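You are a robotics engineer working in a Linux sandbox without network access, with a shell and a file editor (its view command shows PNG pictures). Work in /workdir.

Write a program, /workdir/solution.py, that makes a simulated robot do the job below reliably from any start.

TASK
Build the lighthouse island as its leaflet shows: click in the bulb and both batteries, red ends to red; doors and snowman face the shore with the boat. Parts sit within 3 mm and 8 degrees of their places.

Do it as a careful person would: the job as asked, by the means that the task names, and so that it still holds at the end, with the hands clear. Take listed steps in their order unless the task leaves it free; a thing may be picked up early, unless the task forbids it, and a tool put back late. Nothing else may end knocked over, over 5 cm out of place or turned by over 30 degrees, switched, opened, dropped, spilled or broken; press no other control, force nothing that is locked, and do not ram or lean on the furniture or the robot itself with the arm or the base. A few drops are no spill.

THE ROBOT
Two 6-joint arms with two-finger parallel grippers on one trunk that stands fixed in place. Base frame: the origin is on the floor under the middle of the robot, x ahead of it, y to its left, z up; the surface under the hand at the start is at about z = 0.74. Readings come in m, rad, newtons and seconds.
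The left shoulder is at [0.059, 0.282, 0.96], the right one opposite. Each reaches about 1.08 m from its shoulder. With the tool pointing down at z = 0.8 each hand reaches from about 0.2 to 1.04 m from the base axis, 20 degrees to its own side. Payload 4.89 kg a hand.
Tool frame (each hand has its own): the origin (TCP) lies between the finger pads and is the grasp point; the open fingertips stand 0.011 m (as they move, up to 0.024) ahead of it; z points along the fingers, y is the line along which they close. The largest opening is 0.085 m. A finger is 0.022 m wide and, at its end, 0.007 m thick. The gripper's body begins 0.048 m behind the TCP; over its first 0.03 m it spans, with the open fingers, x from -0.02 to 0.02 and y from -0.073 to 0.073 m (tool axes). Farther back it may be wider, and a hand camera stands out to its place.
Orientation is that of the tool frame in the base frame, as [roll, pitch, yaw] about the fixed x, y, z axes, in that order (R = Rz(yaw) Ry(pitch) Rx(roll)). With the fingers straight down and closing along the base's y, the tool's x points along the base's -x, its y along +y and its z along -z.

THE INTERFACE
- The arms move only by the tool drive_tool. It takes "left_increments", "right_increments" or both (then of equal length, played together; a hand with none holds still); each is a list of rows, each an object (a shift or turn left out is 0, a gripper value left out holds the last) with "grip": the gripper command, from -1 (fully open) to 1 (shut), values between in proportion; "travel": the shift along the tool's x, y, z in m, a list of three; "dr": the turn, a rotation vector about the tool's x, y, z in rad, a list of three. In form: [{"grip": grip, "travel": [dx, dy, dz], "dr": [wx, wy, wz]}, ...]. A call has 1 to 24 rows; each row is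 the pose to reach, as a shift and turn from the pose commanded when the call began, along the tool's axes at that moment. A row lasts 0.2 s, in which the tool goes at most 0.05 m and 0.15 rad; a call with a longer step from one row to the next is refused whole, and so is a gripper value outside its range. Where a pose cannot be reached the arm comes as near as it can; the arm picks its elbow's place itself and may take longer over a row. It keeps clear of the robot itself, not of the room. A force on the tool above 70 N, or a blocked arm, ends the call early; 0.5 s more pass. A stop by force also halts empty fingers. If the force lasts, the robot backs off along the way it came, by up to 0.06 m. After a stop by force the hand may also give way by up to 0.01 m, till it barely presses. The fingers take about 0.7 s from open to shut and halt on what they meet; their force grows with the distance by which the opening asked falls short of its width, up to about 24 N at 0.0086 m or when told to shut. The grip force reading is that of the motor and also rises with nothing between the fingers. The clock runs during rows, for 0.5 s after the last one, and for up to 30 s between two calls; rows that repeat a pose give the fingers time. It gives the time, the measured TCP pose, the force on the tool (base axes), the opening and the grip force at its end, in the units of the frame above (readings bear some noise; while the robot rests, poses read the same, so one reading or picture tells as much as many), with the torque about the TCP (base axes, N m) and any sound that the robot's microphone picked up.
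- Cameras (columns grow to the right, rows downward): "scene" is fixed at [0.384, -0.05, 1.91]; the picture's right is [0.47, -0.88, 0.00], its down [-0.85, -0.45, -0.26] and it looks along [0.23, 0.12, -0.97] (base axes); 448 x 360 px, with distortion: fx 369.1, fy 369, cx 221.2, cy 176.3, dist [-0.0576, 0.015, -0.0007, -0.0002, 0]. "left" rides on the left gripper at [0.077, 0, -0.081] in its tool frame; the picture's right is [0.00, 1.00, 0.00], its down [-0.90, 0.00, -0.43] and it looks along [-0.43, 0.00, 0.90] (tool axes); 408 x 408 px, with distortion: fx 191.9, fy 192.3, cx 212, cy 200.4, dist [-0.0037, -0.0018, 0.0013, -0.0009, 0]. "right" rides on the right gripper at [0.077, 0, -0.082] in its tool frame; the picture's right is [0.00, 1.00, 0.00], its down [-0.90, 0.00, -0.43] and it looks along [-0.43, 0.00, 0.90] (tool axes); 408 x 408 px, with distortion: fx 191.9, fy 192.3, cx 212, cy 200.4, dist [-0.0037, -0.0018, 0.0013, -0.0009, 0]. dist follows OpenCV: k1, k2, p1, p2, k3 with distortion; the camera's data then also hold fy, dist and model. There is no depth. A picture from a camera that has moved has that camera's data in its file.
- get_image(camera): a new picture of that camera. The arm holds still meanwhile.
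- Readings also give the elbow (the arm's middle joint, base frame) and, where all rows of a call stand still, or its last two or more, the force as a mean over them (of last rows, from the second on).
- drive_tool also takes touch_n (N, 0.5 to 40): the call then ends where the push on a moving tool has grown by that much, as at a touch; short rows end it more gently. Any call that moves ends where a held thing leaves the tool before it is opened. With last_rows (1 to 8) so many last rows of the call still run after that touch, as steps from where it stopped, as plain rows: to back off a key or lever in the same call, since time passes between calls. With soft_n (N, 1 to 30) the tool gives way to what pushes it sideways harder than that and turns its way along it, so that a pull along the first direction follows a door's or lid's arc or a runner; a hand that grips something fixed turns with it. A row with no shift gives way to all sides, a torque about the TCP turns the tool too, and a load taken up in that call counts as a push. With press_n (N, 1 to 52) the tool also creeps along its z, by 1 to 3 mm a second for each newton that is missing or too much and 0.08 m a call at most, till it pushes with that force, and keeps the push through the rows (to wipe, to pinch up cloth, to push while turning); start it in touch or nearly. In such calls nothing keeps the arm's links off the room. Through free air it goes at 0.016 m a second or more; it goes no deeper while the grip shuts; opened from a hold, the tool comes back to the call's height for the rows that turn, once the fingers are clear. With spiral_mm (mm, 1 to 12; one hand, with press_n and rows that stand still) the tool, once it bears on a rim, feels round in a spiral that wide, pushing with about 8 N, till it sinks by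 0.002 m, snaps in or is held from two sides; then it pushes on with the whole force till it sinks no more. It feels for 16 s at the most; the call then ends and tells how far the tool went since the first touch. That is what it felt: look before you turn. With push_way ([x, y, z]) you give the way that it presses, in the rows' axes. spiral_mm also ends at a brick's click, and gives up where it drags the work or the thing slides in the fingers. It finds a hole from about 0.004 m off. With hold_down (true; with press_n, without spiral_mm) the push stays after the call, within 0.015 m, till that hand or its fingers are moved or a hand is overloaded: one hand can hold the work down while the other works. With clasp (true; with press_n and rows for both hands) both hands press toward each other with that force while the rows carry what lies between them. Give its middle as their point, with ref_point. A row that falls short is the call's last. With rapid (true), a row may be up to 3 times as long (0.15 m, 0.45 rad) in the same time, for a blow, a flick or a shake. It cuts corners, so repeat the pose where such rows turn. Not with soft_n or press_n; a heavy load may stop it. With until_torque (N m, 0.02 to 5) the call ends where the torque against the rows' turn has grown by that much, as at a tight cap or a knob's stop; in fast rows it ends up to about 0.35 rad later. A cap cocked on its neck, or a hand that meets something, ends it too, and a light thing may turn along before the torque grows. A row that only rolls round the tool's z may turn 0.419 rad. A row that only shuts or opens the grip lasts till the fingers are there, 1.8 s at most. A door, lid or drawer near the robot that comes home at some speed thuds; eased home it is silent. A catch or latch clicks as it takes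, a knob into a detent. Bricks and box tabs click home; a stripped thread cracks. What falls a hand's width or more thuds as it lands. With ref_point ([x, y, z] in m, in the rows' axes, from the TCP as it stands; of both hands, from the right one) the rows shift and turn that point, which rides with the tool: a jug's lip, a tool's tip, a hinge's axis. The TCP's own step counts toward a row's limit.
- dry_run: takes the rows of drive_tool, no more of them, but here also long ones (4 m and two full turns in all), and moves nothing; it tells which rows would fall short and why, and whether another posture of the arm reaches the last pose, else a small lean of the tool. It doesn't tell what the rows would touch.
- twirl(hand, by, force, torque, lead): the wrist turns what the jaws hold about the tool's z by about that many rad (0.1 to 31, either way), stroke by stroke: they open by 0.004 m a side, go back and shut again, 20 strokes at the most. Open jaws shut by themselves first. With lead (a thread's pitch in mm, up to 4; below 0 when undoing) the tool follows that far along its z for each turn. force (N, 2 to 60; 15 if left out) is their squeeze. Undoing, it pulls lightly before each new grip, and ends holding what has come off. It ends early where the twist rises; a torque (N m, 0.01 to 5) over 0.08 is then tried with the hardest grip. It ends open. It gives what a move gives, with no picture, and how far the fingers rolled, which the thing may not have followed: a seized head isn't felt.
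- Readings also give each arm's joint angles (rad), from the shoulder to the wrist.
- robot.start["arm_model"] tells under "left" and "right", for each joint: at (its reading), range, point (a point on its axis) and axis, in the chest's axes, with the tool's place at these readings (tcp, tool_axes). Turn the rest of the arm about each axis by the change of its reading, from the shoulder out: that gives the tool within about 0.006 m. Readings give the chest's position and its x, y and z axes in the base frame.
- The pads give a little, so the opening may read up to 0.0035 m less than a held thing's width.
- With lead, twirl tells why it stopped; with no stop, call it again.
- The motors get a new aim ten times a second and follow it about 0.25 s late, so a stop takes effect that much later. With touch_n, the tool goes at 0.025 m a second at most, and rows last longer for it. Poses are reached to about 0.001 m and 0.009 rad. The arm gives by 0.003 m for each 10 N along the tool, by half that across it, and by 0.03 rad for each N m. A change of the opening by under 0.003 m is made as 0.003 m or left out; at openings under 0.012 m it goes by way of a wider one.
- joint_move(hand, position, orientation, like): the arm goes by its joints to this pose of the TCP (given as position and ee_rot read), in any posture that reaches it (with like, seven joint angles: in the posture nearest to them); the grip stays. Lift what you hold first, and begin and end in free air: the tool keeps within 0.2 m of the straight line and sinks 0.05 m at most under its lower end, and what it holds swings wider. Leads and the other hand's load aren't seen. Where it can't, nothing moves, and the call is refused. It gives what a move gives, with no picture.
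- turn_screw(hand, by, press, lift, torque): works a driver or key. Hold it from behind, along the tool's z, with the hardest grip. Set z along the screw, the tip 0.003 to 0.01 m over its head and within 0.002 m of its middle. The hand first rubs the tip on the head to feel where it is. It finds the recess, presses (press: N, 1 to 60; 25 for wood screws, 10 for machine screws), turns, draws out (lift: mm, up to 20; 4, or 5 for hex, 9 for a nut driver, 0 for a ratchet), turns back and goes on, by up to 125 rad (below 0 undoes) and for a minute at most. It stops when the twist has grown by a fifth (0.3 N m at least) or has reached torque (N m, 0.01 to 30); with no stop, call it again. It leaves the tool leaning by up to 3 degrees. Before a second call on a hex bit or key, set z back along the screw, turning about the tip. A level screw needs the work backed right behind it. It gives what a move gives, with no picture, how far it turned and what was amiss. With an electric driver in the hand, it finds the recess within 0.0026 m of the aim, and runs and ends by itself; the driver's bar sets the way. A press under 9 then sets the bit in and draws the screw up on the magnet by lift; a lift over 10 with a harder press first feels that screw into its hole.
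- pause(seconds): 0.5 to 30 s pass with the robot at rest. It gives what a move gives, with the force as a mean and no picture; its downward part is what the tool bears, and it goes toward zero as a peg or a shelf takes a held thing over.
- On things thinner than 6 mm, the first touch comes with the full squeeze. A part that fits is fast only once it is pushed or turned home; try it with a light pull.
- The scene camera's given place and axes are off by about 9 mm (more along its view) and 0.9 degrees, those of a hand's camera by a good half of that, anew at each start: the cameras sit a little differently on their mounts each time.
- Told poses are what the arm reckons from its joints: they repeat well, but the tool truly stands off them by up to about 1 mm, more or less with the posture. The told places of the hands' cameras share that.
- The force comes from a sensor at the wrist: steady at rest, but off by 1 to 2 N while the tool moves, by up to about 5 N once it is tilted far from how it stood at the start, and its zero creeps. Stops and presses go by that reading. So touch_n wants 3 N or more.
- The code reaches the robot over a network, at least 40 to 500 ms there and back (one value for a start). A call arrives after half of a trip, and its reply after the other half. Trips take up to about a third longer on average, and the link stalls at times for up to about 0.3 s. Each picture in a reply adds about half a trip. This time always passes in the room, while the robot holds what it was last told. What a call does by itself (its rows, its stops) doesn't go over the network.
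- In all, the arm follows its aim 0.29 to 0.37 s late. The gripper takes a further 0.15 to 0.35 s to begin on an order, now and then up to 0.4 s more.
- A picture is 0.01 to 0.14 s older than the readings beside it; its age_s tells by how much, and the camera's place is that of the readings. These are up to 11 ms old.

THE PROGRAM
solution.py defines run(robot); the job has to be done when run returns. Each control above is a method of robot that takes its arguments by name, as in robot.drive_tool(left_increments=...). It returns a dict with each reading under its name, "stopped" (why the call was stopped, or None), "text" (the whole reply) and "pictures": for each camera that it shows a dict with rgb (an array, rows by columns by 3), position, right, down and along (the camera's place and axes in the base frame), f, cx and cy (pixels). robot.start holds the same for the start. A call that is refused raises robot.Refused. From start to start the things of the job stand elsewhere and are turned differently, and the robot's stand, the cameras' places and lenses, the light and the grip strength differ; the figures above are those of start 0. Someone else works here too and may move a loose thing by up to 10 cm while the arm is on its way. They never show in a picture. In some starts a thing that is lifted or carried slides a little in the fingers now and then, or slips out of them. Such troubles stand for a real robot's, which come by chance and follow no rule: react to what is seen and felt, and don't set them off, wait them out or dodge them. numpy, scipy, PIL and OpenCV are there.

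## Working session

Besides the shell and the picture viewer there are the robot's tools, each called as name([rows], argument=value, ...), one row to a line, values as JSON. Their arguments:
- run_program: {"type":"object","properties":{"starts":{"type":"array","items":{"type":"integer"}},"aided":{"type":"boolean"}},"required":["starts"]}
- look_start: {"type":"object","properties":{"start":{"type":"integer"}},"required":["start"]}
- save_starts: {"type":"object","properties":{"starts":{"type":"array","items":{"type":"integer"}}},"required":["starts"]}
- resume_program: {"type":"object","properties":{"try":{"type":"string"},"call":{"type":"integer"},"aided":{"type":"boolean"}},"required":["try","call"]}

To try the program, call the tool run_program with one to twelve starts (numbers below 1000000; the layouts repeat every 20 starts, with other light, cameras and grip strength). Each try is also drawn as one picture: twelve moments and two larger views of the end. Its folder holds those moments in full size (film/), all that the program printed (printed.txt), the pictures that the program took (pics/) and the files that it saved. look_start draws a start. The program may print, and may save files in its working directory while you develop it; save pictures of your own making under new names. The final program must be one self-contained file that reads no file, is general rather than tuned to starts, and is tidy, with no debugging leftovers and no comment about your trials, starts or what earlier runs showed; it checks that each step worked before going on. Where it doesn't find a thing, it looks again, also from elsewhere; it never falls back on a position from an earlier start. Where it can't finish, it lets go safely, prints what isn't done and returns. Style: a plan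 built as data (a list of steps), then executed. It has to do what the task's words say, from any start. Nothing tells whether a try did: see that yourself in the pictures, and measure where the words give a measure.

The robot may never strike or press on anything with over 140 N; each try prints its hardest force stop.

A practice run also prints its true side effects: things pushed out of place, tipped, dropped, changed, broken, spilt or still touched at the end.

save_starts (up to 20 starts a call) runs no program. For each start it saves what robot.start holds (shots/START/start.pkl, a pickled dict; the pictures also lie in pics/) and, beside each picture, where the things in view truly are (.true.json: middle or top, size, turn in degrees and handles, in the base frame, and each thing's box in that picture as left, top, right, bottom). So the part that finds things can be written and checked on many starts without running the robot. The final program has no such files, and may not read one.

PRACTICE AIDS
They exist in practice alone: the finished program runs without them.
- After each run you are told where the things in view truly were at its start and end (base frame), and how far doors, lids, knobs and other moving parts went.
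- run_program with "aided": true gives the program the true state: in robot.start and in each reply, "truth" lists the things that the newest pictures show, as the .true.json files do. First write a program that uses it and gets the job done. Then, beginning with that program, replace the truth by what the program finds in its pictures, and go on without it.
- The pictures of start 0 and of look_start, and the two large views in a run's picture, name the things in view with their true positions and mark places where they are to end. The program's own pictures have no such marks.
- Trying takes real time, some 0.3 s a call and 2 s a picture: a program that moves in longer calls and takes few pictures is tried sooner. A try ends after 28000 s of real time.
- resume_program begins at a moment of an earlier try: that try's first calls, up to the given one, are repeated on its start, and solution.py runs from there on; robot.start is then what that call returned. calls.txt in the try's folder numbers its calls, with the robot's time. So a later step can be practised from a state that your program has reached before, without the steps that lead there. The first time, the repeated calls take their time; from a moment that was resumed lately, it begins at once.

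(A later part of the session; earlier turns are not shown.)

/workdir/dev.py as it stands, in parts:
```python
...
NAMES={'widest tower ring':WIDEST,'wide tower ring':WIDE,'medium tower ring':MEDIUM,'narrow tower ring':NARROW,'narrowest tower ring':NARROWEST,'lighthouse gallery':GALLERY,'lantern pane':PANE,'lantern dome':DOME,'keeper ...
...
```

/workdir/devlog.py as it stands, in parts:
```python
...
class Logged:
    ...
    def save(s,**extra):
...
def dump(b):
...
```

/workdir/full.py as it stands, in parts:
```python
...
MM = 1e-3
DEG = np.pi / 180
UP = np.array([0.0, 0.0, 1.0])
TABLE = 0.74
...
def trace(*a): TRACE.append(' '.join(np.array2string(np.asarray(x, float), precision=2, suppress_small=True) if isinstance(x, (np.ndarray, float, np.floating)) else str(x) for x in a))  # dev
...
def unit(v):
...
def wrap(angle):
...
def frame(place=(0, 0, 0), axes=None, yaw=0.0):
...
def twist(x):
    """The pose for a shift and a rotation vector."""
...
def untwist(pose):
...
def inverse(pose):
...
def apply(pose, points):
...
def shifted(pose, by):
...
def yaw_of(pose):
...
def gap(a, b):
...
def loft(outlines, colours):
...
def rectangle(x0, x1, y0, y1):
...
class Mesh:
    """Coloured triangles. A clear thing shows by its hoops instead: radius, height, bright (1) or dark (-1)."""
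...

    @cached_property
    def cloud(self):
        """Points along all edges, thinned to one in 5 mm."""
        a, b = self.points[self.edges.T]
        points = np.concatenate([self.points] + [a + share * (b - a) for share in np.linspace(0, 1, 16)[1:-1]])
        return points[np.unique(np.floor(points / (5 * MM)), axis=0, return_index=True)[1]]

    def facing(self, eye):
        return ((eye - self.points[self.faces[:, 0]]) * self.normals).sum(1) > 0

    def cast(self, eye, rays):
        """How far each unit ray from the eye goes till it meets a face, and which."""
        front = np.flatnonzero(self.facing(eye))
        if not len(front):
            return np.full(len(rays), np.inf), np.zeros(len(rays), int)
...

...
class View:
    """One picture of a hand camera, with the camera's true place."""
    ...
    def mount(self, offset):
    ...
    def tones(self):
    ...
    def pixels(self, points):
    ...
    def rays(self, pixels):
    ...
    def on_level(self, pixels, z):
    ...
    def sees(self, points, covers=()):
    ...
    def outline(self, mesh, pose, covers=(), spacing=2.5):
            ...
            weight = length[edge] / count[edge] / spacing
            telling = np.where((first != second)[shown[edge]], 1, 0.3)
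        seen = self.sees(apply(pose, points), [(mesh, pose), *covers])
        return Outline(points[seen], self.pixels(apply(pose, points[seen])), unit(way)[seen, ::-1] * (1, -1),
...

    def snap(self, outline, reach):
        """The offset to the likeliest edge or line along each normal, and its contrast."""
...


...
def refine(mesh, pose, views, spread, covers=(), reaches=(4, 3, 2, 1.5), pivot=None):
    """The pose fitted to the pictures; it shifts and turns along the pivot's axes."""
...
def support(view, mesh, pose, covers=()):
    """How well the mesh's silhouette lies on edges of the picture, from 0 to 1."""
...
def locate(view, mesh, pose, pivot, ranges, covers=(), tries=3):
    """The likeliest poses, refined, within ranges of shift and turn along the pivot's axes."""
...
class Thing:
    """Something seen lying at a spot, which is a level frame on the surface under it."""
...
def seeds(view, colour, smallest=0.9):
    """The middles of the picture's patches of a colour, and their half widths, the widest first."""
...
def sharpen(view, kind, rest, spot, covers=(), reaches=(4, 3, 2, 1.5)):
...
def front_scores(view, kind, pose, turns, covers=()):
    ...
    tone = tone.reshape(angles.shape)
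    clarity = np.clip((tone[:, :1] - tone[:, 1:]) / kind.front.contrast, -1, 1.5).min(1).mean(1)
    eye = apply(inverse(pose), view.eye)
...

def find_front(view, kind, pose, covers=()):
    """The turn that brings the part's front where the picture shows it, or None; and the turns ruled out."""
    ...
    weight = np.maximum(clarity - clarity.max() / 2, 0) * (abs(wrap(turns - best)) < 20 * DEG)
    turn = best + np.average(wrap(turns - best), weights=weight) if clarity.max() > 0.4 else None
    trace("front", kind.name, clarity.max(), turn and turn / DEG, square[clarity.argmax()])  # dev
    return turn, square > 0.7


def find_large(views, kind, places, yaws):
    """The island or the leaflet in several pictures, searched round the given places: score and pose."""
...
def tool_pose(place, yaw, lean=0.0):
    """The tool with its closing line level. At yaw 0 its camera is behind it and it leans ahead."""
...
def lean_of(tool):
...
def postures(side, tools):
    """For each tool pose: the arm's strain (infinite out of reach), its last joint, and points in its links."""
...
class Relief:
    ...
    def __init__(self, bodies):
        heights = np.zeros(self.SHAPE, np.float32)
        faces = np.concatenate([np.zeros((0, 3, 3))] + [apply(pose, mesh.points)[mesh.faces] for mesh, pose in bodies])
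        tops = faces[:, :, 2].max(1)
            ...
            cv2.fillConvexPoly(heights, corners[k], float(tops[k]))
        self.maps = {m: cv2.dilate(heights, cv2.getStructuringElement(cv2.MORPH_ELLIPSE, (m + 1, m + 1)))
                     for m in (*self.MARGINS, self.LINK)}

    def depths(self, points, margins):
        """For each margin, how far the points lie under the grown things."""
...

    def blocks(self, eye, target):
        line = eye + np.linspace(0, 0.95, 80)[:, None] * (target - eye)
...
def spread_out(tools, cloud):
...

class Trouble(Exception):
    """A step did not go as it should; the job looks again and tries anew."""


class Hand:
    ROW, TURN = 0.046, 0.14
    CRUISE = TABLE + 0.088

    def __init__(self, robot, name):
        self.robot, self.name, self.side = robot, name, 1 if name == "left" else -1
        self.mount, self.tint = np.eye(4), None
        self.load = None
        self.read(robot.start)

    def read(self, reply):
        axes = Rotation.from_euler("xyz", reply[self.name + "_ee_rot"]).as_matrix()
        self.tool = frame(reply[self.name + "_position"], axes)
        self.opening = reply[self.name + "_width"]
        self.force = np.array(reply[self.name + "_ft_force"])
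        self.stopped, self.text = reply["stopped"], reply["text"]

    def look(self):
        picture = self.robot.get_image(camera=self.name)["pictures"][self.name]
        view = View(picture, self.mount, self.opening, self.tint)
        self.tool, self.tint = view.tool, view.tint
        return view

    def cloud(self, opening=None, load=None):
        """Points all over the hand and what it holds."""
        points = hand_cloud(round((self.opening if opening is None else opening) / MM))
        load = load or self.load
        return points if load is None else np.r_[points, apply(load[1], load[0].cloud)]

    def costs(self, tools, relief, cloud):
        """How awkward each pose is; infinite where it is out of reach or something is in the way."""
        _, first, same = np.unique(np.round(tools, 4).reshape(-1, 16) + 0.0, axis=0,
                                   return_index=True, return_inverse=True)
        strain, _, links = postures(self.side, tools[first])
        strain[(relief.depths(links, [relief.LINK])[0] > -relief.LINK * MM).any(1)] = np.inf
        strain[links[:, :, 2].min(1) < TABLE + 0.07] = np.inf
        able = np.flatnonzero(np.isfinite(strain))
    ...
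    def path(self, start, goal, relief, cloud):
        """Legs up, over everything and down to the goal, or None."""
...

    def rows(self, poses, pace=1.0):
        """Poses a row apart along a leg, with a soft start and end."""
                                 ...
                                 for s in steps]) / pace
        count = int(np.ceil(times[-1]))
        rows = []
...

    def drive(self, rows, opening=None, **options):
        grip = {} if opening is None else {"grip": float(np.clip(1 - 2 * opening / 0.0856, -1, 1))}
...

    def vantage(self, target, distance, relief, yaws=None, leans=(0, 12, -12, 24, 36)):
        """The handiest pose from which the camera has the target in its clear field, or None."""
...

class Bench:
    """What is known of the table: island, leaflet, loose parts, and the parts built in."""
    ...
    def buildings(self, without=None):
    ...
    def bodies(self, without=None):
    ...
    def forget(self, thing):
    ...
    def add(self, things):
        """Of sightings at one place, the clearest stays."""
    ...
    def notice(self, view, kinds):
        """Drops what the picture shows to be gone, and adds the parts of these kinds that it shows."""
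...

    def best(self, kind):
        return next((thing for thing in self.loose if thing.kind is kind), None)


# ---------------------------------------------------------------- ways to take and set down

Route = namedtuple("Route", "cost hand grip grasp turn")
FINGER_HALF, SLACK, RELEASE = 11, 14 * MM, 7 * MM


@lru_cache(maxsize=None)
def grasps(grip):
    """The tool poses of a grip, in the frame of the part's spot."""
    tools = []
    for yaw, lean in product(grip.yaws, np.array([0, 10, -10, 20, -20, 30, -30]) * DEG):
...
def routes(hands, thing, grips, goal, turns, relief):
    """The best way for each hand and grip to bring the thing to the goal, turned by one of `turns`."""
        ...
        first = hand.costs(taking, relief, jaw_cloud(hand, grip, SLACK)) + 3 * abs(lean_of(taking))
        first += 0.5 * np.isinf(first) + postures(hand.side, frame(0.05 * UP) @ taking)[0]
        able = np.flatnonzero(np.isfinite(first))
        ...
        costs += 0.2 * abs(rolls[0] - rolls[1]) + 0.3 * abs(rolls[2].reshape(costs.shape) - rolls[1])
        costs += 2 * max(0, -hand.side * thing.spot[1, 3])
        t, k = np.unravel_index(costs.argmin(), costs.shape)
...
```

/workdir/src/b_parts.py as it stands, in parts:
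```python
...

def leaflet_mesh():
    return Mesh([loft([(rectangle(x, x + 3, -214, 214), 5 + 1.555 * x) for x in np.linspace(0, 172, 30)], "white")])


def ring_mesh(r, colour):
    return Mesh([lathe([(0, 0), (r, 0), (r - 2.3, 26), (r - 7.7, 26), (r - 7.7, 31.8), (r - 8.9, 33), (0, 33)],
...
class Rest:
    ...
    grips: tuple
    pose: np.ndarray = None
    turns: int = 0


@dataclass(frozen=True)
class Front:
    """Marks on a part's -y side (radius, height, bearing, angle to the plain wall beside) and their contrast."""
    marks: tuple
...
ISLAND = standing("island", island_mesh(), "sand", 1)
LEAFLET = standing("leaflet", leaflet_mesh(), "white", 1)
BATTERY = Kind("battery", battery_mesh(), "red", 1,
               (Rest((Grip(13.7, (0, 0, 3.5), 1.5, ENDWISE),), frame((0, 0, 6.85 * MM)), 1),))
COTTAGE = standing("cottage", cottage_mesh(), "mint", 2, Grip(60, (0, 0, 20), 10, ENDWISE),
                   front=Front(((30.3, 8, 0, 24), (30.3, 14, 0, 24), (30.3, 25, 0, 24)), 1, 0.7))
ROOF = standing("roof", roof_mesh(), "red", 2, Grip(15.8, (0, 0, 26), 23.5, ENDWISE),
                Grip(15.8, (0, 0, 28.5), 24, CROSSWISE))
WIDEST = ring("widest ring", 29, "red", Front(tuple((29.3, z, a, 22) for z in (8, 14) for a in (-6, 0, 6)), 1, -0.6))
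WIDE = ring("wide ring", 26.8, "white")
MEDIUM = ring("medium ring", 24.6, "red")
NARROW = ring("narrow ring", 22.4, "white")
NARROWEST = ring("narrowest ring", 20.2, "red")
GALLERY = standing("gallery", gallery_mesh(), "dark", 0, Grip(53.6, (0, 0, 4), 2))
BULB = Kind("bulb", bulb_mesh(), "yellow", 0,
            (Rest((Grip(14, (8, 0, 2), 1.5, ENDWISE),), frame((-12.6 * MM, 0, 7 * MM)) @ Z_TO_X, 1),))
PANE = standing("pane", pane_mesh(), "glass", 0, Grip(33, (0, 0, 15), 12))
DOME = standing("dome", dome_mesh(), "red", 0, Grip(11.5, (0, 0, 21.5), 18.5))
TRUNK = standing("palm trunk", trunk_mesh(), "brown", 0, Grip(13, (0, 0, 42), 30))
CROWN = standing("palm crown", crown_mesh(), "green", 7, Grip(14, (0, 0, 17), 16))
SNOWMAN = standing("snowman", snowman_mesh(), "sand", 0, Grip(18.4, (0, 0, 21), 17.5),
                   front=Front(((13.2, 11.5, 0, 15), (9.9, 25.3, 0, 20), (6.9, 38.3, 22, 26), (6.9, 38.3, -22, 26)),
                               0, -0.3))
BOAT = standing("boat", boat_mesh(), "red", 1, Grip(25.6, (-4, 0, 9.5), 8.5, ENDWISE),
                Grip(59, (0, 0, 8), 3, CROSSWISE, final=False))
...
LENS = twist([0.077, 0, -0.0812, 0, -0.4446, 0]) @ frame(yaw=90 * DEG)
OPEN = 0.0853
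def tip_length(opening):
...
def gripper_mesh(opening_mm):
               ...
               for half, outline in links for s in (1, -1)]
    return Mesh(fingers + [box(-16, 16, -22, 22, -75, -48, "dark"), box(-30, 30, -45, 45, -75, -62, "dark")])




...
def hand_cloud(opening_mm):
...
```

View /workdir/v/a.png

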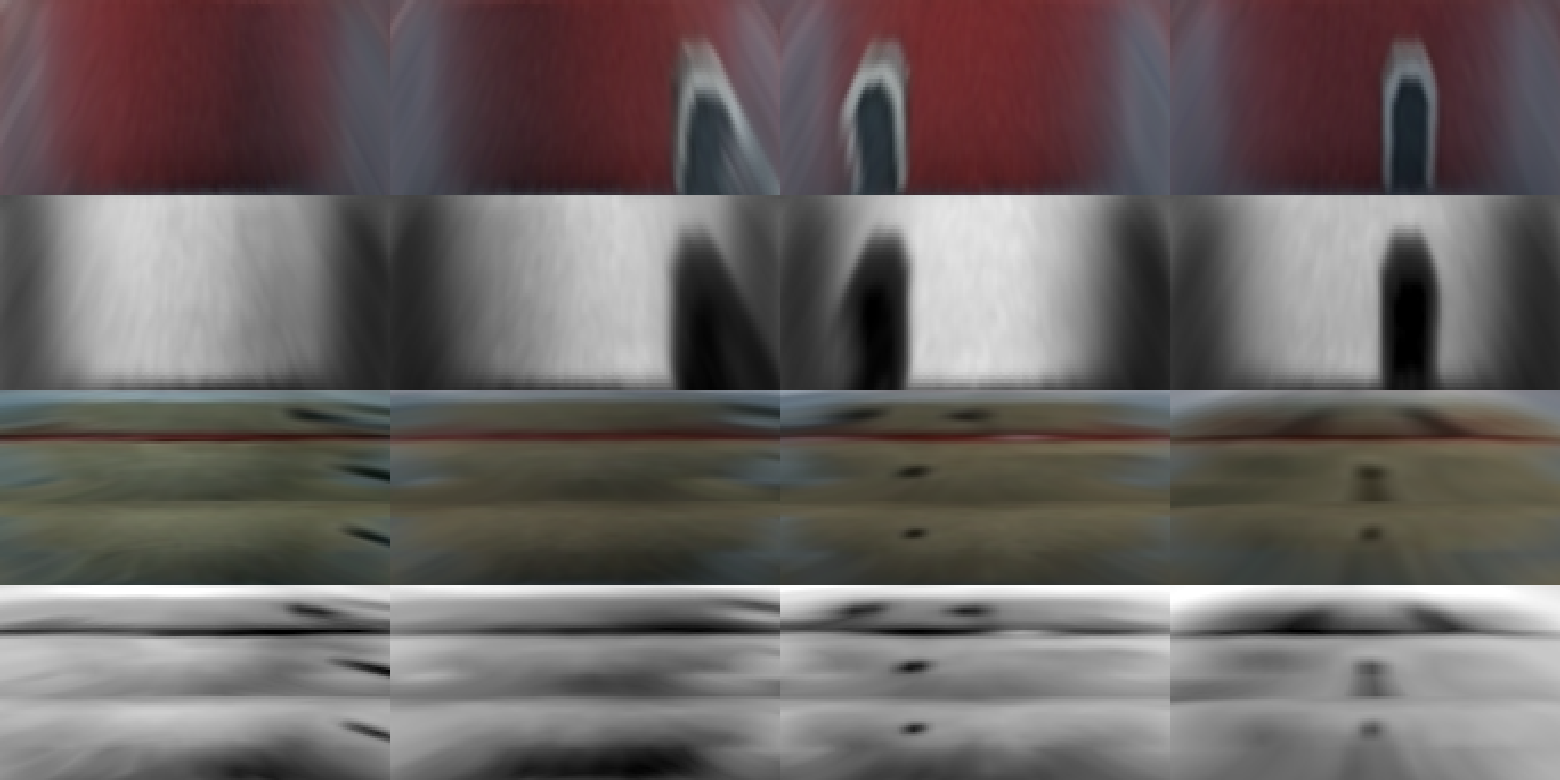

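```bash
cd /workdir && python - <<'P'
def sub(p,*pairs):
    t=open(p).read()
    for a,b in pairs:
        assert t.count(a)==1,(p,a,t.count(a)); t=t.replace(a,b)
    open(p,'w').write(t)
def between(p,a,b,new):
    t=open(p).read(); i=t.index(a); j=t.index(b,i) if b else len(t); open(p,'w').write(t[:i]+new+t[j:])
open('ed.py','w').write('''def sub(p,*pairs):
    t=open(p).read()
    for a,b in pairs:
        assert t.count(a)==1,(p,a,t.count(a)); t=t.replace(a,b)
    open(p,'w').write(t)
def between(p,a,b,new):
    t=open(p).read(); i=t.index(a); j=t.index(b,i) if b else len(t); open(p,'w').write(t[:i]+new+t[j:])
''')
sub('src/a_geom.py',('''    def facing(self, eye):''','''    @cached_property
    def coat(self):
        """Points all over the faces, less than 2 mm apart."""
        def shares(a, b):
            return np.linspace(0, 1, 2 + int(np.linalg.norm(b - a) / (1.4 * MM)))[:, None]

        points = []
        for corners in self.points[self.faces]:
            lengths = np.linalg.norm(np.roll(corners, 1, 0) - np.roll(corners, 2, 0), axis=1)
            a, b, c = corners[np.argsort(lengths)]
            points.append((a + shares(a, b)[:, None] * (b + shares(b, c) * (c - b) - a)).reshape(-1, 3))
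        return np.concatenate(points)

    def facing(self, eye):'''))
between('src/b_parts.py','def leaflet_mesh','def ring_mesh','''def leaflet_mesh():
    return Mesh([loft([(rectangle(x, x + 3, -214, 214), 5 + 1.555 * x) for x in (0, 172)], "white")])


''')
sub('src/b_parts.py',('''(-75, -62, "dark")])\n\n\n\n\n'''[1:],'''-75, -62, "dark")])\n\n\n'''))
sub('src/c_view.py',('''            telling = np.where((first != second)[shown[edge]], 1, 0.3)
''','''            telling = np.where((first != second)[shown[edge]] & self.rim(mesh, pose, points, way), 1, 0.3)
'''),('''    def snap(self''','''    def rim(self, mesh, pose, points, ways):
        """Which points of an outline have the background on one side."""
        if not len(points):
            return np.zeros(0, bool)
        beside = self.pixels(apply(pose, points)) + np.array([1, -1])[:, None, None] * unit(ways)[:, ::-1] * (1, -1)
        depths = mesh.cast(apply(inverse(pose), self.eye), self.rays(beside.reshape(-1, 2)) @ pose[:3, :3])[0]
        return np.isinf(depths).reshape(2, -1).any(0)

    def snap(self'''))
sub('src/d_find.py',("-1, 1.5).min(1).mean(1)","-1, 1.5).mean((1, 2))"),("clarity.max() > 0.4 else","clarity.max() > 0.5 else"),("square > 0.7","square > 0.8"))
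between('src/e_arm.py','        faces = np.concatenate([np.zeros((0, 3, 3))]','        self.maps =','''        for mesh, pose in bodies:
            points = apply(pose, mesh.coat)
            np.maximum.at(heights, self.cells(points), points[:, 2].astype(np.float32))
''')
between('src/e_arm.py','    def depths(','    def blocks','''    def cells(self, points):
        return tuple(np.clip(np.round((points[..., k] - self.CORNER[k]) / self.CELL).astype(int), 0, self.SHAPE[k] - 1)
                     for k in (0, 1))

    def depths(self, points, margins):
        """For each margin, how far the points lie under the grown things."""
        cells = self.cells(points)
        return [self.maps[m][cells] - points[..., 2] for m in margins]

    def room(self, places):
        """How far each place is from the nearest thing."""
        return cv2.distanceTransform((self.maps[0] == 0).astype(np.uint8), cv2.DIST_L2, 5)[self.cells(places)] * self.CELL

''')
between('src/e_arm.py','class Trouble','    def costs(','''class Trouble(Exception):
    """A step did not go as it should; the job looks again and tries anew. `place` is where things may have changed."""

    def __init__(self, what, place=None):
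        super().__init__(what)
        self.place = place


@dataclass
class Load:
    """A thing in the fingers: how it lay, the opening on it, and its pose in the tool frame."""
    thing: Thing
    width: float
    pose: np.ndarray


class Hand:
    """An arm. `tool` is its measured pose, in the frame of its pictures, and `aim` the pose last commanded."""
    ROW, TURN = 0.046, 0.14
    CRUISE = TABLE + 0.088

    def __init__(self, robot, name):
        self.robot, self.name, self.side = robot, name, 1 if name == "left" else -1
        self.read_offset, self.mount, self.load = np.zeros(3), np.eye(4), None
        self.read(robot.start)
        self.aim = self.tool
        self.tint = View(robot.start["pictures"][name], self.mount, self.opening).tint

    def read(self, reply):
        axes = Rotation.from_euler("xyz", reply[self.name + "_ee_rot"]).as_matrix()
        self.tool = frame(reply[self.name + "_position"] + self.read_offset, axes)
        self.opening = reply[self.name + "_width"]
        self.force = np.array(reply[self.name + "_ft_force"])  # dev
        self.stopped, self.clicked = reply["stopped"], "snap" in reply["text"]

    def look(self):
        picture = self.robot.get_image(camera=self.name)["pictures"][self.name]
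        view = View(picture, self.mount, self.opening, self.tint)
        change = 0.3 * (view.tool - self.tool)[:3, 3]
        self.read_offset = self.read_offset + change
        self.tool, self.aim = shifted(self.tool, change), shifted(self.aim, change)
        return view

    def cloud(self, opening=None):
        """Points all over the hand and what it holds."""
        points = hand_cloud(round((self.opening if opening is None else opening) / MM))
        return np.r_[points, apply(self.load.pose, self.load.thing.kind.mesh.cloud)] if self.load else points

''')
between('src/e_arm.py','    def drive(','    def vantage(','''    def drive(self, rows, opening=None, since=0, **options):
        """Plays the rows, with the opening from row `since` on; tells whether the hand got to their end."""
        grip = {} if opening is None else {"grip": float(np.clip(1 - 2 * opening / 0.0856, -1, 1))}
        for first in range(0, len(rows), 24):
            steps = [untwist(inverse(self.aim) @ pose) for pose in rows[first:first + 24]]
            increments = [dict(travel=s[:3].tolist(), dr=s[3:].tolist(), **(grip if k >= since else {}))
                          for k, s in enumerate(steps, first)]
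            try:
                self.read(self.robot.drive_tool(**{self.name + "_increments": increments}, **options))
            except self.robot.Refused as refusal:
                raise Trouble(f"the {self.name} arm refused a move: {refusal}") from None
            goal = rows[first + len(steps) - 1]
            miss = untwist(inverse(goal) @ self.tool)
            exact = not self.stopped and abs(miss[:3]).max() < 2 * MM and abs(miss[3:]).max() < DEG
            self.aim = goal @ twist(0.2 * miss) if exact else self.tool
            if self.load and self.opening < self.load.width - 4 * MM:
                name, self.load = self.load.thing.kind.name, None
                raise Trouble(f"the {name} slipped out of the fingers", self.tool[:3, 3])
            if self.stopped or gap(self.tool, goal) > 0.006:
                return False
        return True

    def slide(self, *goals, **options):
        """Straight from pose to pose; tells whether the hand got there."""
        rows = [row for leg in zip((self.aim, *goals), goals) for row in self.rows(leg)]
        return self.drive(rows or [goals[-1]], **options)

    def lower(self, goal, force=6):
        """Slowly straight down till it touches or is at the goal; tells how far over the goal it ended."""
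        drop = (self.aim - goal)[2, 3]
        heights = np.linspace(drop, 0, 2 + int(abs(drop) / (2 * MM)))[1:]
        self.drive([shifted(goal, height * UP) for height in heights], touch_n=force)
        left = (self.tool - goal)[2, 3]
        if self.stopped and gap(self.tool, shifted(goal, left * UP)) < 1.5 * MM:
            self.aim = shifted(goal, left * UP)
        return left

    def set_opening(self, opening):
        self.drive([self.aim], opening)

    def let_go(self, wider):
        self.load = None
        self.set_opening(min(self.opening + wider, OPEN))

    def travel(self, goal, relief, opening=None):
        """To the goal over everything, by way of an easy posture if need be; it ends at rest."""
        cloud = np.r_[self.cloud(), self.cloud(opening)]
        legs = self.path(self.aim, goal, relief, cloud)
        if legs is None:
            easy = tool_pose((0.5, 0.2 * self.side, TABLE + 0.3), 0)
            first, second = self.path(self.aim, easy, relief, cloud), self.path(easy, goal, relief, cloud)
            if first is None or second is None:
                raise Trouble(f"the {self.name} hand has no way there")
            legs = first + second
        rows = [self.rows(leg) for leg in legs]
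        if not self.drive(sum(rows, []) + [goal], opening, len(rows[0])):
            raise Trouble(f"the {self.name} hand was stopped on its way: {self.stopped}", self.tool[:3, 3])

    def approach(self, goal, relief):
        """To a goal nearby: level at the greater height and then down, if that way is clear."""
        level = max(goal[2, 3], self.aim[2, 3])
        start, end = (shifted(pose, (level - pose[2, 3]) * UP) for pose in (self.aim, goal))
        between = np.array([start @ twist(share * untwist(inverse(start) @ end)) for share in np.linspace(0, 1, 20)])
        if (relief.depths(spread_out(between, self.cloud()), [4])[0] > -MM).any():
            self.travel(goal, relief)
        elif not self.slide(start, end, goal):
            raise Trouble(f"the {self.name} hand was stopped on its way: {self.stopped}", self.tool[:3, 3])

''')
between('src/e_arm.py','    def rows(','        count = int(np.ceil','''    def rows(self, poses):
        """Poses a row apart along a leg, with a soft start and end."""
        steps = [untwist(inverse(a) @ b) for a, b in zip(poses, poses[1:])]
        times = np.cumsum([0] + [max(np.linalg.norm(s[:3]) / self.ROW, np.linalg.norm(s[3:]) / self.TURN, 1e-6)
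                                 for s in steps])
''')
sub('src/f_bench.py',('''    def best(self, kind):
        return next((thing for thing in self.loose if thing.kind is kind), None)
''','''    def best(self, kind):
        return next((thing for thing in self.loose if thing.kind is kind), None)

    def free_spots(self, near):
        """Free places on the table within easy reach, well apart, the roomiest and nearest first."""
        places = np.mgrid[0.42:0.74:0.02, -0.4:0.41:0.02, 0:1].reshape(3, -1).T + TABLE * UP
        room = self.relief().room(places)
        merit = np.minimum(room, 0.12) - 0.15 * np.linalg.norm(places - near, axis=1) - 0.2 * abs(places[:, 0] - 0.52)
        spots = []
        for place in places[room > 0.06][np.argsort(-merit[room > 0.06])]:
            if all(np.linalg.norm(place - spot[:3, 3]) > 0.07 for spot in spots):
                spots.append(frame(place))
        return spots
'''),('''        first += 0.5 * np.isinf(first) + postures''','''        first += postures'''),
('''        costs += 2 * max(0, -hand.side''','''        costs += 6 * np.maximum(lean_of(setting) - 35 * DEG, 0).reshape(costs.shape)
        costs += 2 * max(0, -hand.side'''))
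P
cat > src/g_job.py <<'P'
# ---------------------------------------------------------------- the plan

@dataclass(frozen=True, eq=False)
class Step:
    """A part, its place on the island, and the step it stands on. One that clicks in first rests `proud` above it."""
    name: str
    kind: Kind
    at: tuple
    on: str = None
    proud: float = 0

    @property
    def seat(self):
        return frame(np.array(self.at) * MM)

    @property
    def turns(self):
        count = 1 if self.kind.front else self.kind.symmetry or 24
        return np.arange(count) * 2 * np.pi / count


PLAN = [
    Step("back battery", BATTERY, (22, 42.5, 36.8), proud=5.5 * MM),
    Step("front battery", BATTERY, (22, 13.5, 36.8), proud=5.5 * MM),
    Step("cottage", COTTAGE, (22, 28, 24)),
    Step("roof", ROOF, (22, 28, 55), on="cottage"),
    Step("widest ring", WIDEST, (-85, 18, 24)),
    Step("wide ring", WIDE, (-85, 18, 50), on="widest ring"),
    Step("medium ring", MEDIUM, (-85, 18, 76), on="wide ring"),
    Step("narrow ring", NARROW, (-85, 18, 102), on="medium ring"),
    Step("narrowest ring", NARROWEST, (-85, 18, 128), on="narrow ring"),
    Step("gallery", GALLERY, (-85, 18, 154), on="narrowest ring"),
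    Step("bulb", BULB, (-85, 18, 166), on="gallery", proud=2 * MM),
    Step("pane", PANE, (-85, 18, 166), on="gallery"),
    Step("dome", DOME, (-85, 18, 195), on="pane"),
    Step("back palm trunk", TRUNK, (106, 36, 24)),
    Step("front palm trunk", TRUNK, (100, -38, 24)),
    Step("back palm crown", CROWN, (106, 36, 88), on="back palm trunk"),
    Step("front palm crown", CROWN, (100, -38, 88), on="front palm trunk"),
    Step("snowman", SNOWMAN, (-80, -46, 24)),
    Step("boat", BOAT, (0, -46, 24)),
]
STEPS = {step.name: step for step in PLAN}

# Where a part that lands on a rim is tried next: along and across the camera's line of sight.
NUDGES = np.array([(0, 0), (1.3, 0), (-1.3, 0), (0, 1.2), (0, -1.2), (2.6, 0), (-2.6, 0),
                   (1.5, 1.6), (-1.5, -1.6), (1.5, -1.6), (-1.5, 1.6)]) * MM


# ---------------------------------------------------------------- the job

class Builder:
    def __init__(self, robot):
        self.hands = [Hand(robot, name) for name in ("left", "right")]
        self.active = self.hands[0]
        self.bench = Bench()

    def kinds_left(self):
        return list(dict.fromkeys(step.kind for step in PLAN if step not in self.bench.built))

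    def park(self, hand):
        place = tool_pose((0.36, 0.52 * hand.side, TABLE + 0.29), 0)
        if gap(hand.tool, place) > 0.02:
            hand.travel(place, self.bench.relief())

    def use(self, hand):
        """Only one hand is over the work at a time."""
        for other in self.hands:
            if other is not hand:
                self.park(other)
        self.active = hand
        return hand

    def look_at(self, target, distance, hands=None, **choices):
        """A picture of the target from the handiest hand that can take one, or None."""
        relief = self.bench.relief()
        nearest = sorted(self.hands, key=lambda h: -h.side * target[1] - 0.15 * (h is self.active))
        for hand in hands or nearest:
            pose = hand.vantage(target, distance, relief, **choices)
            if pose is not None:
                self.use(hand).travel(pose, relief, OPEN)
                return hand.look()
        return None

    # ------------------------------------------------------------ getting to know the table

    def survey(self):
        bench, hand, views = self.bench, self.use(self.hands[0]), []
        for x, y, lean in ((0.52, 0.08, 0), (0.7, 0.16, 15), (0.7, -0.04, 15)):
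            hand.travel(tool_pose((x, y, TABLE + 0.31), 0, lean * DEG), bench.relief(), OPEN)
            views.append(hand.look())
        places = [view.on_level([pixel], TABLE)[0] for view in views for pixel, _ in seeds(view, "sand", 6)[:2]]
        score, bench.island = find_large(views, ISLAND, places, np.arange(12) * 30 * DEG)
        trace("island score", score)  # dev
        places = [np.array([x, y, TABLE]) for x in (0.7, 0.85, 1.0) for y in (-0.15, 0.15)]
        score, bench.leaflet = find_large(views[1:], LEAFLET, places, np.array([-10, 0, 10]) * DEG)
        trace("leaflet score", score)  # dev
        for hand in self.hands:
            self.calibrate(hand)
            if hand is self.hands[0]:
                for view in views:
                    view.mount(hand.mount)
                bench.leaflet = refine(LEAFLET.mesh, bench.leaflet, views, (0.02, 0.02, 0, 0, 0, 0.1),
                                       reaches=(10, 8, 6, 4, 3, 2))
            self.sweep(half_table(hand.side), [hand])

    def calibrate(self, hand):
        middle = apply(self.bench.island, (0, 0, 0.024))
        views = [self.look_at(middle, distance, [hand], yaws=(yaw + np.array([0, 15, -15, 30, -30])) * DEG,
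                              leans=(lean, lean - 10, lean + 10))
                 for yaw, lean, distance in ((0, -20, 0.26), (90, 0, 0.22), (0, 25, 0.22), (-90, -5, 0.2))]
        views = [view for view in views if view]
        hand.mount, self.bench.island = calibrate(views, self.bench.island)
        trace("mount", hand.name, untwist(hand.mount) / MM, np.array([support(v, ISLAND.mesh, self.bench.island) for v in views]))  # dev

    def sweep(self, places, hands=None, till=None):
        """Looks at the places one by one, or only till a part of the given kind shows."""
        for x, y, *_ in places:
            if till and self.bench.best(till):
                return
            for back in (0, 0.04, 0.08, 0.12, 0.16):
                view = self.look_at(np.array([x - back, y, TABLE]), 0.28, hands, yaws=np.array([0, 15, -15]) * DEG)
                if view:
                    self.bench.notice(view, self.kinds_left())
                    break

    def find(self, kind):
        self.sweep(half_table(self.active.side) + half_table(-self.active.side), till=kind)
        if self.bench.best(kind) is None:
            raise Trouble(f"no {kind.name} is to be seen")
        return self.bench.best(kind)

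    def refind(self, view, thing):
        """The thing as a close picture shows it; trouble if it is no longer there."""
        covers = self.bench.bodies(thing)
        again = sharpen(view, thing.kind, thing.rest, thing.spot, covers, (6, 4, 3, 2, 1.5, 1.5))
        trace("refind", thing.kind.name, again.score, (again.spot - thing.spot)[:2, 3] / MM, wrap(yaw_of(again.spot) - yaw_of(thing.spot)) / DEG)  # dev
        self.bench.forget(thing)
        if again.score < 0.35:
            raise Trouble(f"the {thing.kind.name} is not where it was", thing.spot[:3, 3])
        self.bench.loose.insert(0, replace(again, faced=thing.faced))
        return self.bench.loose[0]

    def look_from(self, spot, turn):
        """A close, slanting picture of the side of a spot that its -y side would face after the turn, or None."""
        return self.look_at(spot[:3, 3] + 0.02 * UP, 0.14, leans=(30, 20, 40, 12),
                            yaws=yaw_of(spot) + turn + np.array([90, 80, 100]) * DEG)

    def face(self, thing):
        """The thing with its door or face found, if that shows from a side that a camera can get to."""
        turns = np.arange(360) * DEG
        unseen = np.arange(360) % (360 // (thing.kind.symmetry or 360)) == 0
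        sides = list(np.arange(0, 360, 15) * DEG)
        while sides:
            gains = [unseen[abs(wrap(turns - side)) < 36 * DEG].sum() for side in sides]
            costs = [0.02 * gain - abs(wrap(yaw_of(thing.spot) + side + 90 * DEG - yaw_of(self.active.tool))) / 4
                     if gain else -np.inf for side, gain in zip(sides, gains)]
            side = sides.pop(int(np.argmax(costs)))
            view = self.look_from(thing.spot, side) if max(gains) else None
            if view:
                thing = self.refind(view, thing)
                turn, ruled_out = find_front(view, thing.kind, thing.pose, self.bench.bodies(thing))
                unseen &= ~ruled_out
                if turn is not None:
                    thing.spot, thing.faced = thing.spot @ frame(yaw=turn), True
                    if thing.kind.symmetry or abs(wrap(turn - side)) < 25 * DEG:
                        break
                    sides, unseen = [0.0, 0.25, -0.25], turns == 0
        return thing

    # ------------------------------------------------------------ handling

    def pick(self, route, thing):
        hand, grip, name = self.use(route.hand), route.grip, thing.kind.name
        opening = min(grip.width * MM + SLACK, OPEN)
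        grasp = thing.spot @ route.grasp
        height = apply(thing.pose, thing.kind.mesh.points)[:, 2].max() - apply(grasp, (0, 0, tip_length(opening)))[2]
        hand.travel(shifted(grasp, (height + 0.022) * UP), self.bench.relief(), opening)
        thing = self.refind(hand.look(), thing)
        grasp = thing.spot @ route.grasp
        hand.slide(shifted(grasp, (height + 0.012) * UP), grasp, touch_n=7)
        if gap(hand.tool, grasp) > 0.002:
            raise Trouble(f"the fingers met something beside the {name}", grasp[:3, 3])
        hand.set_opening(0)
        trace("gripped", name, hand.opening / MM, (hand.tool - grasp)[:3, 3] / MM, hand.force)  # dev
        if abs(hand.opening - grip.width * MM) > 0.004:
            hand.set_opening(opening)
            raise Trouble(f"the fingers missed the {name}", grasp[:3, 3])
        self.bench.forget(thing)
        view = hand.look()
        along = frame(thing.spot[:3, 3], yaw=yaw_of(view.tool))
        pose = shifted(thing.pose, along[:3, 1] * ((view.tool - along)[:3, 3] @ along[:3, 1]))
        before = pose  # dev
        pose = refine(thing.kind.mesh, pose, [view], (0.002, 0.0005, 0, 0, 0, 0.02 * bool(thing.rest.turns)), pivot=along)
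        trace("held", untwist(inverse(along) @ pose @ inverse(before) @ along)[[0, 1, 5]] / (MM, MM, DEG), support(view, thing.kind.mesh, pose))  # dev
        hand.load = Load(thing, hand.opening, inverse(view.tool) @ pose)

    def measure_load(self, hand, view):
        """Follows a load that has slid in the fingers; tells whether it is still held well enough to be set in."""
        load = hand.load
        mesh, due = load.thing.kind.mesh, view.tool @ load.pose
        pivot = frame(apply(view.tool, (0, 0, 0.012)), yaw=yaw_of(view.tool))
        steady = refine(mesh, due, [view], (0.0005, 0.0003, 0.001, 0, 0, 0), pivot=pivot)
        poses = [steady, *locate(view, mesh, due, pivot, (0.001, 0, 0.012, 0, 0, 0)),
                 *locate(view, mesh, due, pivot, (0.006, 0, 0.012, 0, 0.5, 0))]
        changes = [untwist(inverse(pivot) @ pose @ inverse(due) @ pivot) for pose in poses]
        scores = [support(view, mesh, pose) for pose in poses]
        best = np.argmax([score - 0.07 * (k > 0) - 0.07 * (abs(change[4]) > 0)
                          for k, (score, change) in enumerate(zip(scores, changes))])
        trace("load", *["%s %.2f" % ((changes[k][[0, 2, 4]] / (MM, MM, DEG)).round(1), scores[k]) for k in sorted({0, best})], "SLID" * (best > 0))  # dev
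        if scores[best] > 0.5:
            load.pose = inverse(view.tool) @ poses[best]
        return scores[best] > 0.5 and abs(changes[best][4]) < 4 * DEG

    def carry(self, hand, goal):
        """Brings the load to where the camera sees both it and its goal, and takes that picture."""
        relief, tool = self.bench.relief(), goal @ inverse(hand.load.pose)
        stands = np.array([shifted(tool, goal[:3, 3] - apply(tool, LENS[:3, 3] + distance * unit((slant, 0, 1))))
                           for distance in (0.14, 0.165, 0.19, 0.23, 0.28) for slant in (-0.22, -0.4, 0)])
        costs = hand.costs(stands, relief, hand.cloud()) + 0.7 * np.arange(len(stands))
        if np.isinf(costs.min()):
            raise Trouble(f"the place for the {hand.load.thing.kind.name} cannot be seen")
        hand.travel(stands[costs.argmin()], relief)
        return hand.look()

    def put_down(self, hand, goals=None):
        """Sets the load down at the first of the given spots that is bare table, or else at any free one."""
        load, relief = hand.load, self.bench.relief()
        kind, rest = load.thing.kind, load.thing.rest
        goals = list(goals or [])
        for spot in self.bench.free_spots(hand.tool[:3, 3])[:8]:
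            spots = np.array([spot @ frame(yaw=yaw * DEG) for yaw in range(0, 360, 30)])
            tools = spots @ rest.pose @ inverse(load.pose)
            costs = hand.costs(frame(0.003 * UP) @ tools, relief, hand_cloud(round(load.width / MM)))
            costs += 0.3 * abs(postures(hand.side, tools)[1] - postures(hand.side, hand.tool[None])[1])
            goals += [spots[costs.argmin()]] * int(np.isfinite(costs.min()))
        for spot in goals:
            view = self.carry(hand, spot @ rest.pose)
            self.measure_load(hand, view)
            if is_bare(view, spot, [(kind.mesh, view.tool @ load.pose)]):
                tool = spot @ rest.pose @ inverse(load.pose)
                hand.approach(shifted(tool, 0.025 * UP), relief)
                left = hand.lower(shifted(tool, -0.004 * UP), 4)
                trace("put down", kind.name, spot[:2, 3], left / MM - 4)  # dev
                hand.let_go(SLACK)
                self.bench.add([Thing(kind, rest, spot, 1.0)])
                return
        raise Trouble(f"there is no room to put the {kind.name} down")

    # ------------------------------------------------------------ building

    def find_island(self, view, covers=()):
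        bench = self.bench
        covers = [*covers, *bench.buildings()]
        island = refine(ISLAND.mesh, bench.island, [view], (0.003, 0.003, 0, 0, 0, 0.02), covers)
        score = support(view, ISLAND.mesh, island, covers)
        trace("island", (island - bench.island)[:2, 3] / MM, (yaw_of(island) - yaw_of(bench.island)) / DEG, score)  # dev
        if score < 0.35:
            raise Trouble("the island is not where it was", island[:3, 3])
        bench.island = island

    def find_built(self, step, view, covers=()):
        """The pose of a built part in a picture, and how well it shows."""
        mesh, due = step.kind.mesh, self.bench.island @ self.bench.built[step]
        covers = [*covers, *self.bench.buildings(step)]
        ranges = (0.004, 0.004, 0, 0, 0, 0.05 * bool(step.kind.symmetry))
        poses = [refine(mesh, due, [view], np.array(ranges) / 2, covers), *locate(view, mesh, due, due, ranges, covers)]
        return max(((pose, support(view, mesh, pose, covers)) for pose in poses), key=lambda found: found[1])

    def find_seat(self, step, view, covers):
        """Where the part goes: on its place, but within the play of the part under it."""
        bench = self.bench
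        self.find_island(view, covers)
        seat = bench.island @ step.seat
        if step.on is None:
            return seat
        under = STEPS[step.on]
        pose, score = self.find_built(under, view, covers)
        trace("under", (inverse(bench.island) @ pose - under.seat)[:2, 3] / MM, score)  # dev
        if score < 0.3:
            raise Trouble(f"the {under.name} is not in its place")
        off = (seat - pose)[:3, 3] * (1, 1, 0)
        place = pose[:3, 3] + off * min(1, 0.3 * MM / np.linalg.norm(off)) + (step.at[2] - under.at[2]) * MM * UP
        return frame(place, yaw=yaw_of(pose if under.kind.symmetry else seat))

    def set_in(self, step, route):
        hand, load, bench = route.hand, route.hand.load, self.bench
        relief, turn = bench.relief(), frame(yaw=route.turn)
        view = self.carry(hand, bench.island @ step.seat @ turn)
        steady = self.measure_load(hand, view)
        seat = self.find_seat(step, view, [(step.kind.mesh, view.tool @ load.pose)]) @ turn
        for k, nudge in enumerate(NUDGES):
            if not steady:
                raise Trouble(f"the {step.name} has turned in the fingers")
            goal = shifted(seat, frame(yaw=yaw_of(hand.tool))[:3, :2] @ nudge) @ inverse(load.pose)
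            if k:
                hand.slide(shifted(hand.aim, 0.008 * UP), shifted(goal, (hand.aim - goal)[2, 3] * UP + 0.008 * UP))
            else:
                hand.approach(shifted(goal, 0.022 * UP), relief)
            hand.lower(shifted(goal, (step.proud - 2.5 * MM) * UP))
            stop, click = hand.stopped, hand.clicked  # dev
            view = hand.look()
            steady = self.measure_load(hand, view)
            height = (view.tool @ load.pose - seat)[2, 3]
            trace("set", step.name, k, height / MM, (view.tool - goal)[:2, 3] / MM, hand.force, bool(stop), "CLICK" * click, lean_of(goal) / DEG)  # dev
            if steady and height < step.proud + 3.2 * MM:
                hand.let_go(RELEASE + MM)
                bench.built[step] = inverse(bench.island) @ seat
                return
        raise Trouble(f"the {step.name} does not go in")

    def press(self, step):
        """Presses the part with shut fingers till it clicks in."""
        hand, relief = self.active, self.bench.relief()
        seat = self.bench.island @ self.bench.built[step]
        top = apply(seat, step.kind.mesh.points)[:, 2].max()
        tips = np.array([*seat[:2, 3], top + tip_length(0)])
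        tools = np.array([tool_pose(tips, yaw_of(seat) + yaw * DEG) for yaw in (0, 90, 180, 270)])
        costs = hand.costs(frame(0.008 * UP) @ tools, relief, hand.cloud(0))
        tool = tools[(costs + 0.3 * abs(postures(hand.side, tools)[1] - postures(hand.side, hand.tool[None])[1])).argmin()]
        hand.travel(shifted(tool, 0.04 * UP), relief)
        hand.look()  # dev
        hand.set_opening(0)
        hand.slide(shifted(tool, 0.012 * UP))
        hand.lower(shifted(tool, -0.002 * UP), 4)
        clicked = hand.clicked
        trace("touch", (hand.tool - tool)[:3, 3] / MM, hand.force, hand.clicked)  # dev
        for force in (12, 20, 28):
            if not clicked:
                hand.drive([hand.aim] * 5, press_n=force)
                clicked = hand.clicked
                trace("press", (hand.tool - tool)[:3, 3] / MM, hand.force, hand.clicked)  # dev
        hand.slide(shifted(tool, 0.025 * UP))

    def check(self, step):
        """Looks at a built part; tells whether it sits right. If not, it counts as loose again."""
        bench, kind = self.bench, step.kind
        for aside in (0, 70, -70):
            due = bench.island @ bench.built[step]
            heading = yaw_of(due) + 90 * DEG + aside * DEG / 4 if kind.front else yaw_of(self.active.tool) + aside * DEG
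            view = self.look_at(apply(due, kind.mesh.middle), 0.16, leans=(20, 30, 10, 0),
                                yaws=heading + np.array([0, 15, -15, 30, -30]) * DEG)
            if view is None:
                continue
            self.find_island(view)
            pose, score = self.find_built(step, view)
            if kind.front and not kind.symmetry:
                pose = pose @ frame(yaw=find_front(view, kind, pose, bench.buildings(step))[0] or 0)
            miss = untwist(inverse(bench.island @ bench.built[step]) @ pose)
            trace("check", step.name, miss[[0, 1, 5]] / (MM, MM, DEG), score)  # dev
            if score > 0.45 and np.linalg.norm(miss[:2]) < 3 * MM:
                bench.built[step] = inverse(bench.island) @ pose
                return True
        trace("CHECK FAILED")  # dev
        return True

    def restage(self, step, thing):
        """Moves the thing to a free spot where its front shows, or from which it can be brought to its place."""
        relief, seat = self.bench.relief(thing), shifted(self.bench.island @ step.seat, step.proud * UP)
        rest = thing.kind.rests[0]
        for spot in self.bench.free_spots(thing.spot[:3, 3])[:8]:
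            turns = [turn for turn in np.arange(0, 360, 30) * DEG if (thing.kind.front and not thing.faced) or any(
                routes(self.hands, replace(thing, spot=spot @ frame(yaw=turn)), rest.finals, seat, step.turns, relief))]
            found = list(routes(self.hands, thing, thing.rest.grips, spot @ rest.pose, turns, relief)) if turns else []
            if found:
                route = min(found, key=lambda r: r.cost)
                trace("restage", route.hand.name, route.cost, spot[:2, 3])  # dev
                self.pick(route, thing)
                return self.put_down(route.hand, [spot @ frame(yaw=route.turn)])
        raise Trouble(f"the {thing.kind.name} cannot be got at", thing.spot[:3, 3])

    def fit(self, step):
        """One go at a step: it sets the part in, or else puts it where the next go can."""
        thing = self.find(step.kind)
        if step.kind.front and not thing.faced:
            thing = self.face(thing)
        seat = shifted(self.bench.island @ step.seat, step.proud * UP)
        found = list(routes(self.hands, thing, thing.rest.finals, seat, step.turns, self.bench.relief(thing)))
        if not found or (step.kind.front and not thing.faced):
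            return self.restage(step, thing)
        route = min(found, key=lambda r: r.cost + 0.5 * (r.hand is not self.active))
        trace("route", route.hand.name, route.cost, yaw_of(thing.spot @ route.grasp) / DEG, lean_of(route.grasp) / DEG, route.turn / DEG)  # dev
        self.pick(route, thing)
        self.set_in(step, route)
        if step.proud:
            self.press(step)

    def build(self, step):
        """Goes on with a step till it is done; tells whether it is."""
        places = []
        for _ in range(6):
            try:
                if self.active.load:
                    self.put_down(self.active)
                while places:
                    self.sweep([places.pop()])
                if step not in self.bench.built:
                    self.fit(step)
                if step in self.bench.built and self.check(step):
                    return True
            except Trouble as trouble:
                print(f"{step.name}: {trouble}")
                trace("TROUBLE", trouble)  # dev
                places += [trouble.place] * (trouble.place is not None)
        return False
P
python - <<'P'
from ed import *
sub('src/b_parts.py',('''    pose: np.ndarray = None
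    turns: int = 0
''','''    pose: np.ndarray = None
    turns: int = 0

    @property
    def finals(self):
        return [grip for grip in self.grips if grip.final]
'''))
sub('src/d_find.py',('''def find_large(''','''def is_bare(view, spot, covers):
    """Whether the picture shows nothing but table round the spot."""
    points = np.mgrid[-0.04:0.041:0.005, -0.04:0.041:0.005, 0:1].reshape(3, -1).T + spot[:3, 3]
    points = points[view.sees(points, covers)]
    return len(points) > 30 and (abs(view.tones[view.cells(view.pixels(points))][:, 1:]).max(1) < 0.1).mean() > 0.9


def find_large('''))
sub('src/f_bench.py',('''class Bench:''','''def half_table(side):
    """Places from which pictures cover the left (1) or right (-1) half of the table."""
    return [(x, y * side) for x, y in ((0.46, 0.13), (0.7, 0.13), (0.95, 0.13), (0.95, 0.39), (0.7, 0.39), (0.46, 0.39))]


class Bench:'''))
P
./build.sh
cat > solution.py <<'P'
import sys; sys.path.insert(0,'/workdir')
from full import *
from devlog import *
def run(robot):
    robot=Logged(robot); states={}; step=None
    try:
        b=Builder(robot); b.survey()
        trace('loose',[(t.kind.name,round(float(t.score),2)) for t in b.bench.loose])
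        for step in PLAN:
            states[step.name]=(len(robot.log)-1,dump(b)); trace('==',step.name,len(robot.log)-1)
            if step.on and STEPS[step.on] not in b.bench.built: continue
            if not b.build(step):
                print('NOT DONE',step.name)
                if b.active.load: break
        states['end']=(len(robot.log)-1,dump(b))
        for h in b.hands: b.park(h)
    except Exception as e:
        print(step and step.name,repr(e)); trace(traceback.format_exc())
    finally: robot.save(states=states)
P
cp solution.py dev_main.py
cat > t21.py <<'P'
from dev import *
from tr import truth
import time,sys
class RB:
    def __init__(s,n): s.start=pickle.load(open(f'shots/{n}/start.pkl','rb'))
for s in range(20):
    b=Builder(RB(s)); T=truth(s); B=b.bench
    for t in T:
        sp=frame((*t['centre'][:2],TABLE),yaw=t['yaw']*DEG)
        if t['name']=='island base': B.island=sp
        elif t['name'] in NAMES: k=NAMES[t['name']]; B.loose.append(Thing(k,k.rests[0],sp,1,True))
    rng=np.random.default_rng(s)
    for k in (BATTERY,BATTERY,BULB,SNOWMAN):
        sp=B.free_spots(np.array([.8,0,TABLE]))[rng.integers(4)]; B.loose.append(Thing(k,k.rests[0],sp@frame(yaw=rng.uniform(0,6.28)),1,True))
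    out=[]; t0=time.time()
    for st in PLAN:
        th=B.best(st.kind)
        if th is not None:
            R=list(routes(b.hands,th,th.rest.finals,shifted(B.island@st.seat,st.proud*UP),st.turns,B.relief(th)))
            if not R: out.append('NO:'+st.name)
            elif st.kind in(BULB,BOAT,SNOWMAN):
                r=min(R,key=lambda r:r.cost); g=B.island@st.seat@frame(yaw=r.turn)@inverse(th.rest.pose)@r.grasp
                out.append('%s %s %.1f y%.0f l%.0f'%(st.name,r.hand.name[0],r.cost,yaw_of(g)/DEG,lean_of(g)/DEG))
            B.forget(th)
        B.built[st]=st.seat
    print(s,'%.0f %.1fs'%(yaw_of(B.island)/DEG,time.time()-t0),' | '.join(out))
P
python t21.py
```

```text
0 45 3.5s bulb l 3.8 y30 l-80 | snowman r 1.5 y120 l10 | boat r 3.1 y45 l-0
1 0 3.8s bulb r 3.2 y-15 l-80 | snowman l 2.6 y-150 l-30 | boat r 2.7 y-0 l-0
2 -86 3.5s bulb r 3.8 y-41 l-80 | snowman l 1.1 y19 l10 | boat l 3.0 y-86 l-0
3 -90 3.3s bulb l 5.2 y45 l-80 | snowman r 1.7 y15 l10 | boat r 4.2 y90 l-0
4 16 3.3s bulb r 2.7 y-29 l-80 | snowman l 2.4 y-14 l-20 | boat r 3.0 y16 l-0
5 -19 3.5s bulb l 4.1 y176 l-70 | snowman l 2.6 y-49 l-20 | boat r 3.1 y161 l-0
6 -5 3.4s bulb l 6.5 y-20 l70 | snowman l 2.0 y100 l10 | boat r 3.9 y-5 l-0
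7 16 3.6s bulb l 3.2 y-89 l-80 | snowman r 1.2 y91 l10 | boat l 3.1 y16 l-0
8 -90 3.6s bulb r 4.1 y180 l-70 | snowman r 2.0 y15 l10 | boat r 3.2 y-90 l-0
9 -88 3.5s bulb l 4.4 y122 l-70 | snowman r 1.0 y-13 l10 | boat r 3.9 y92 l-0
10 -94 3.2s bulb l 4.2 y56 l-70 | snowman l 1.9 y-19 l10 | boat l 4.4 y86 l-0
11 9 3.4s bulb r 3.8 y-21 l-80 | snowman l 1.4 y84 l10 | boat r 3.7 y9 l-0
12 -82 3.2s bulb l 3.6 y53 l-80 | snowman l 2.2 y-7 l10 | boat r 3.7 y-82 l-0
13 -92 3.3s bulb l 5.4 y-167 l-70 | snowman r 1.3 y-17 l10 | boat r 2.8 y88 l-0
14 -8 3.0s bulb r 2.9 y-23 l-80 | snowman l 1.9 y82 l10 | NO:boat
15 -4 3.4s bulb l 2.7 y11 l-80 | snowman r 1.8 y86 l10 | boat r 2.6 y-4 l-0
16 -16 3.6s bulb r 3.0 y-16 l-80 | snowman l 1.3 y59 l10 | boat r 3.2 y164 l-0
17 -90 3.3s bulb l 3.9 y45 l-70 | snowman l 2.0 y15 l10 | boat r 3.5 y-90 l-0
18 -93 3.1s bulb r 6.4 y57 l70 | snowman r 1.4 y-3 l10 | boat r 3.0 y-93 l-0
19 22 3.3s bulb r 3.1 y7 l-80 | snowman r 1.5 y127 l10 | boat l 3.7 y-158 l-0
```

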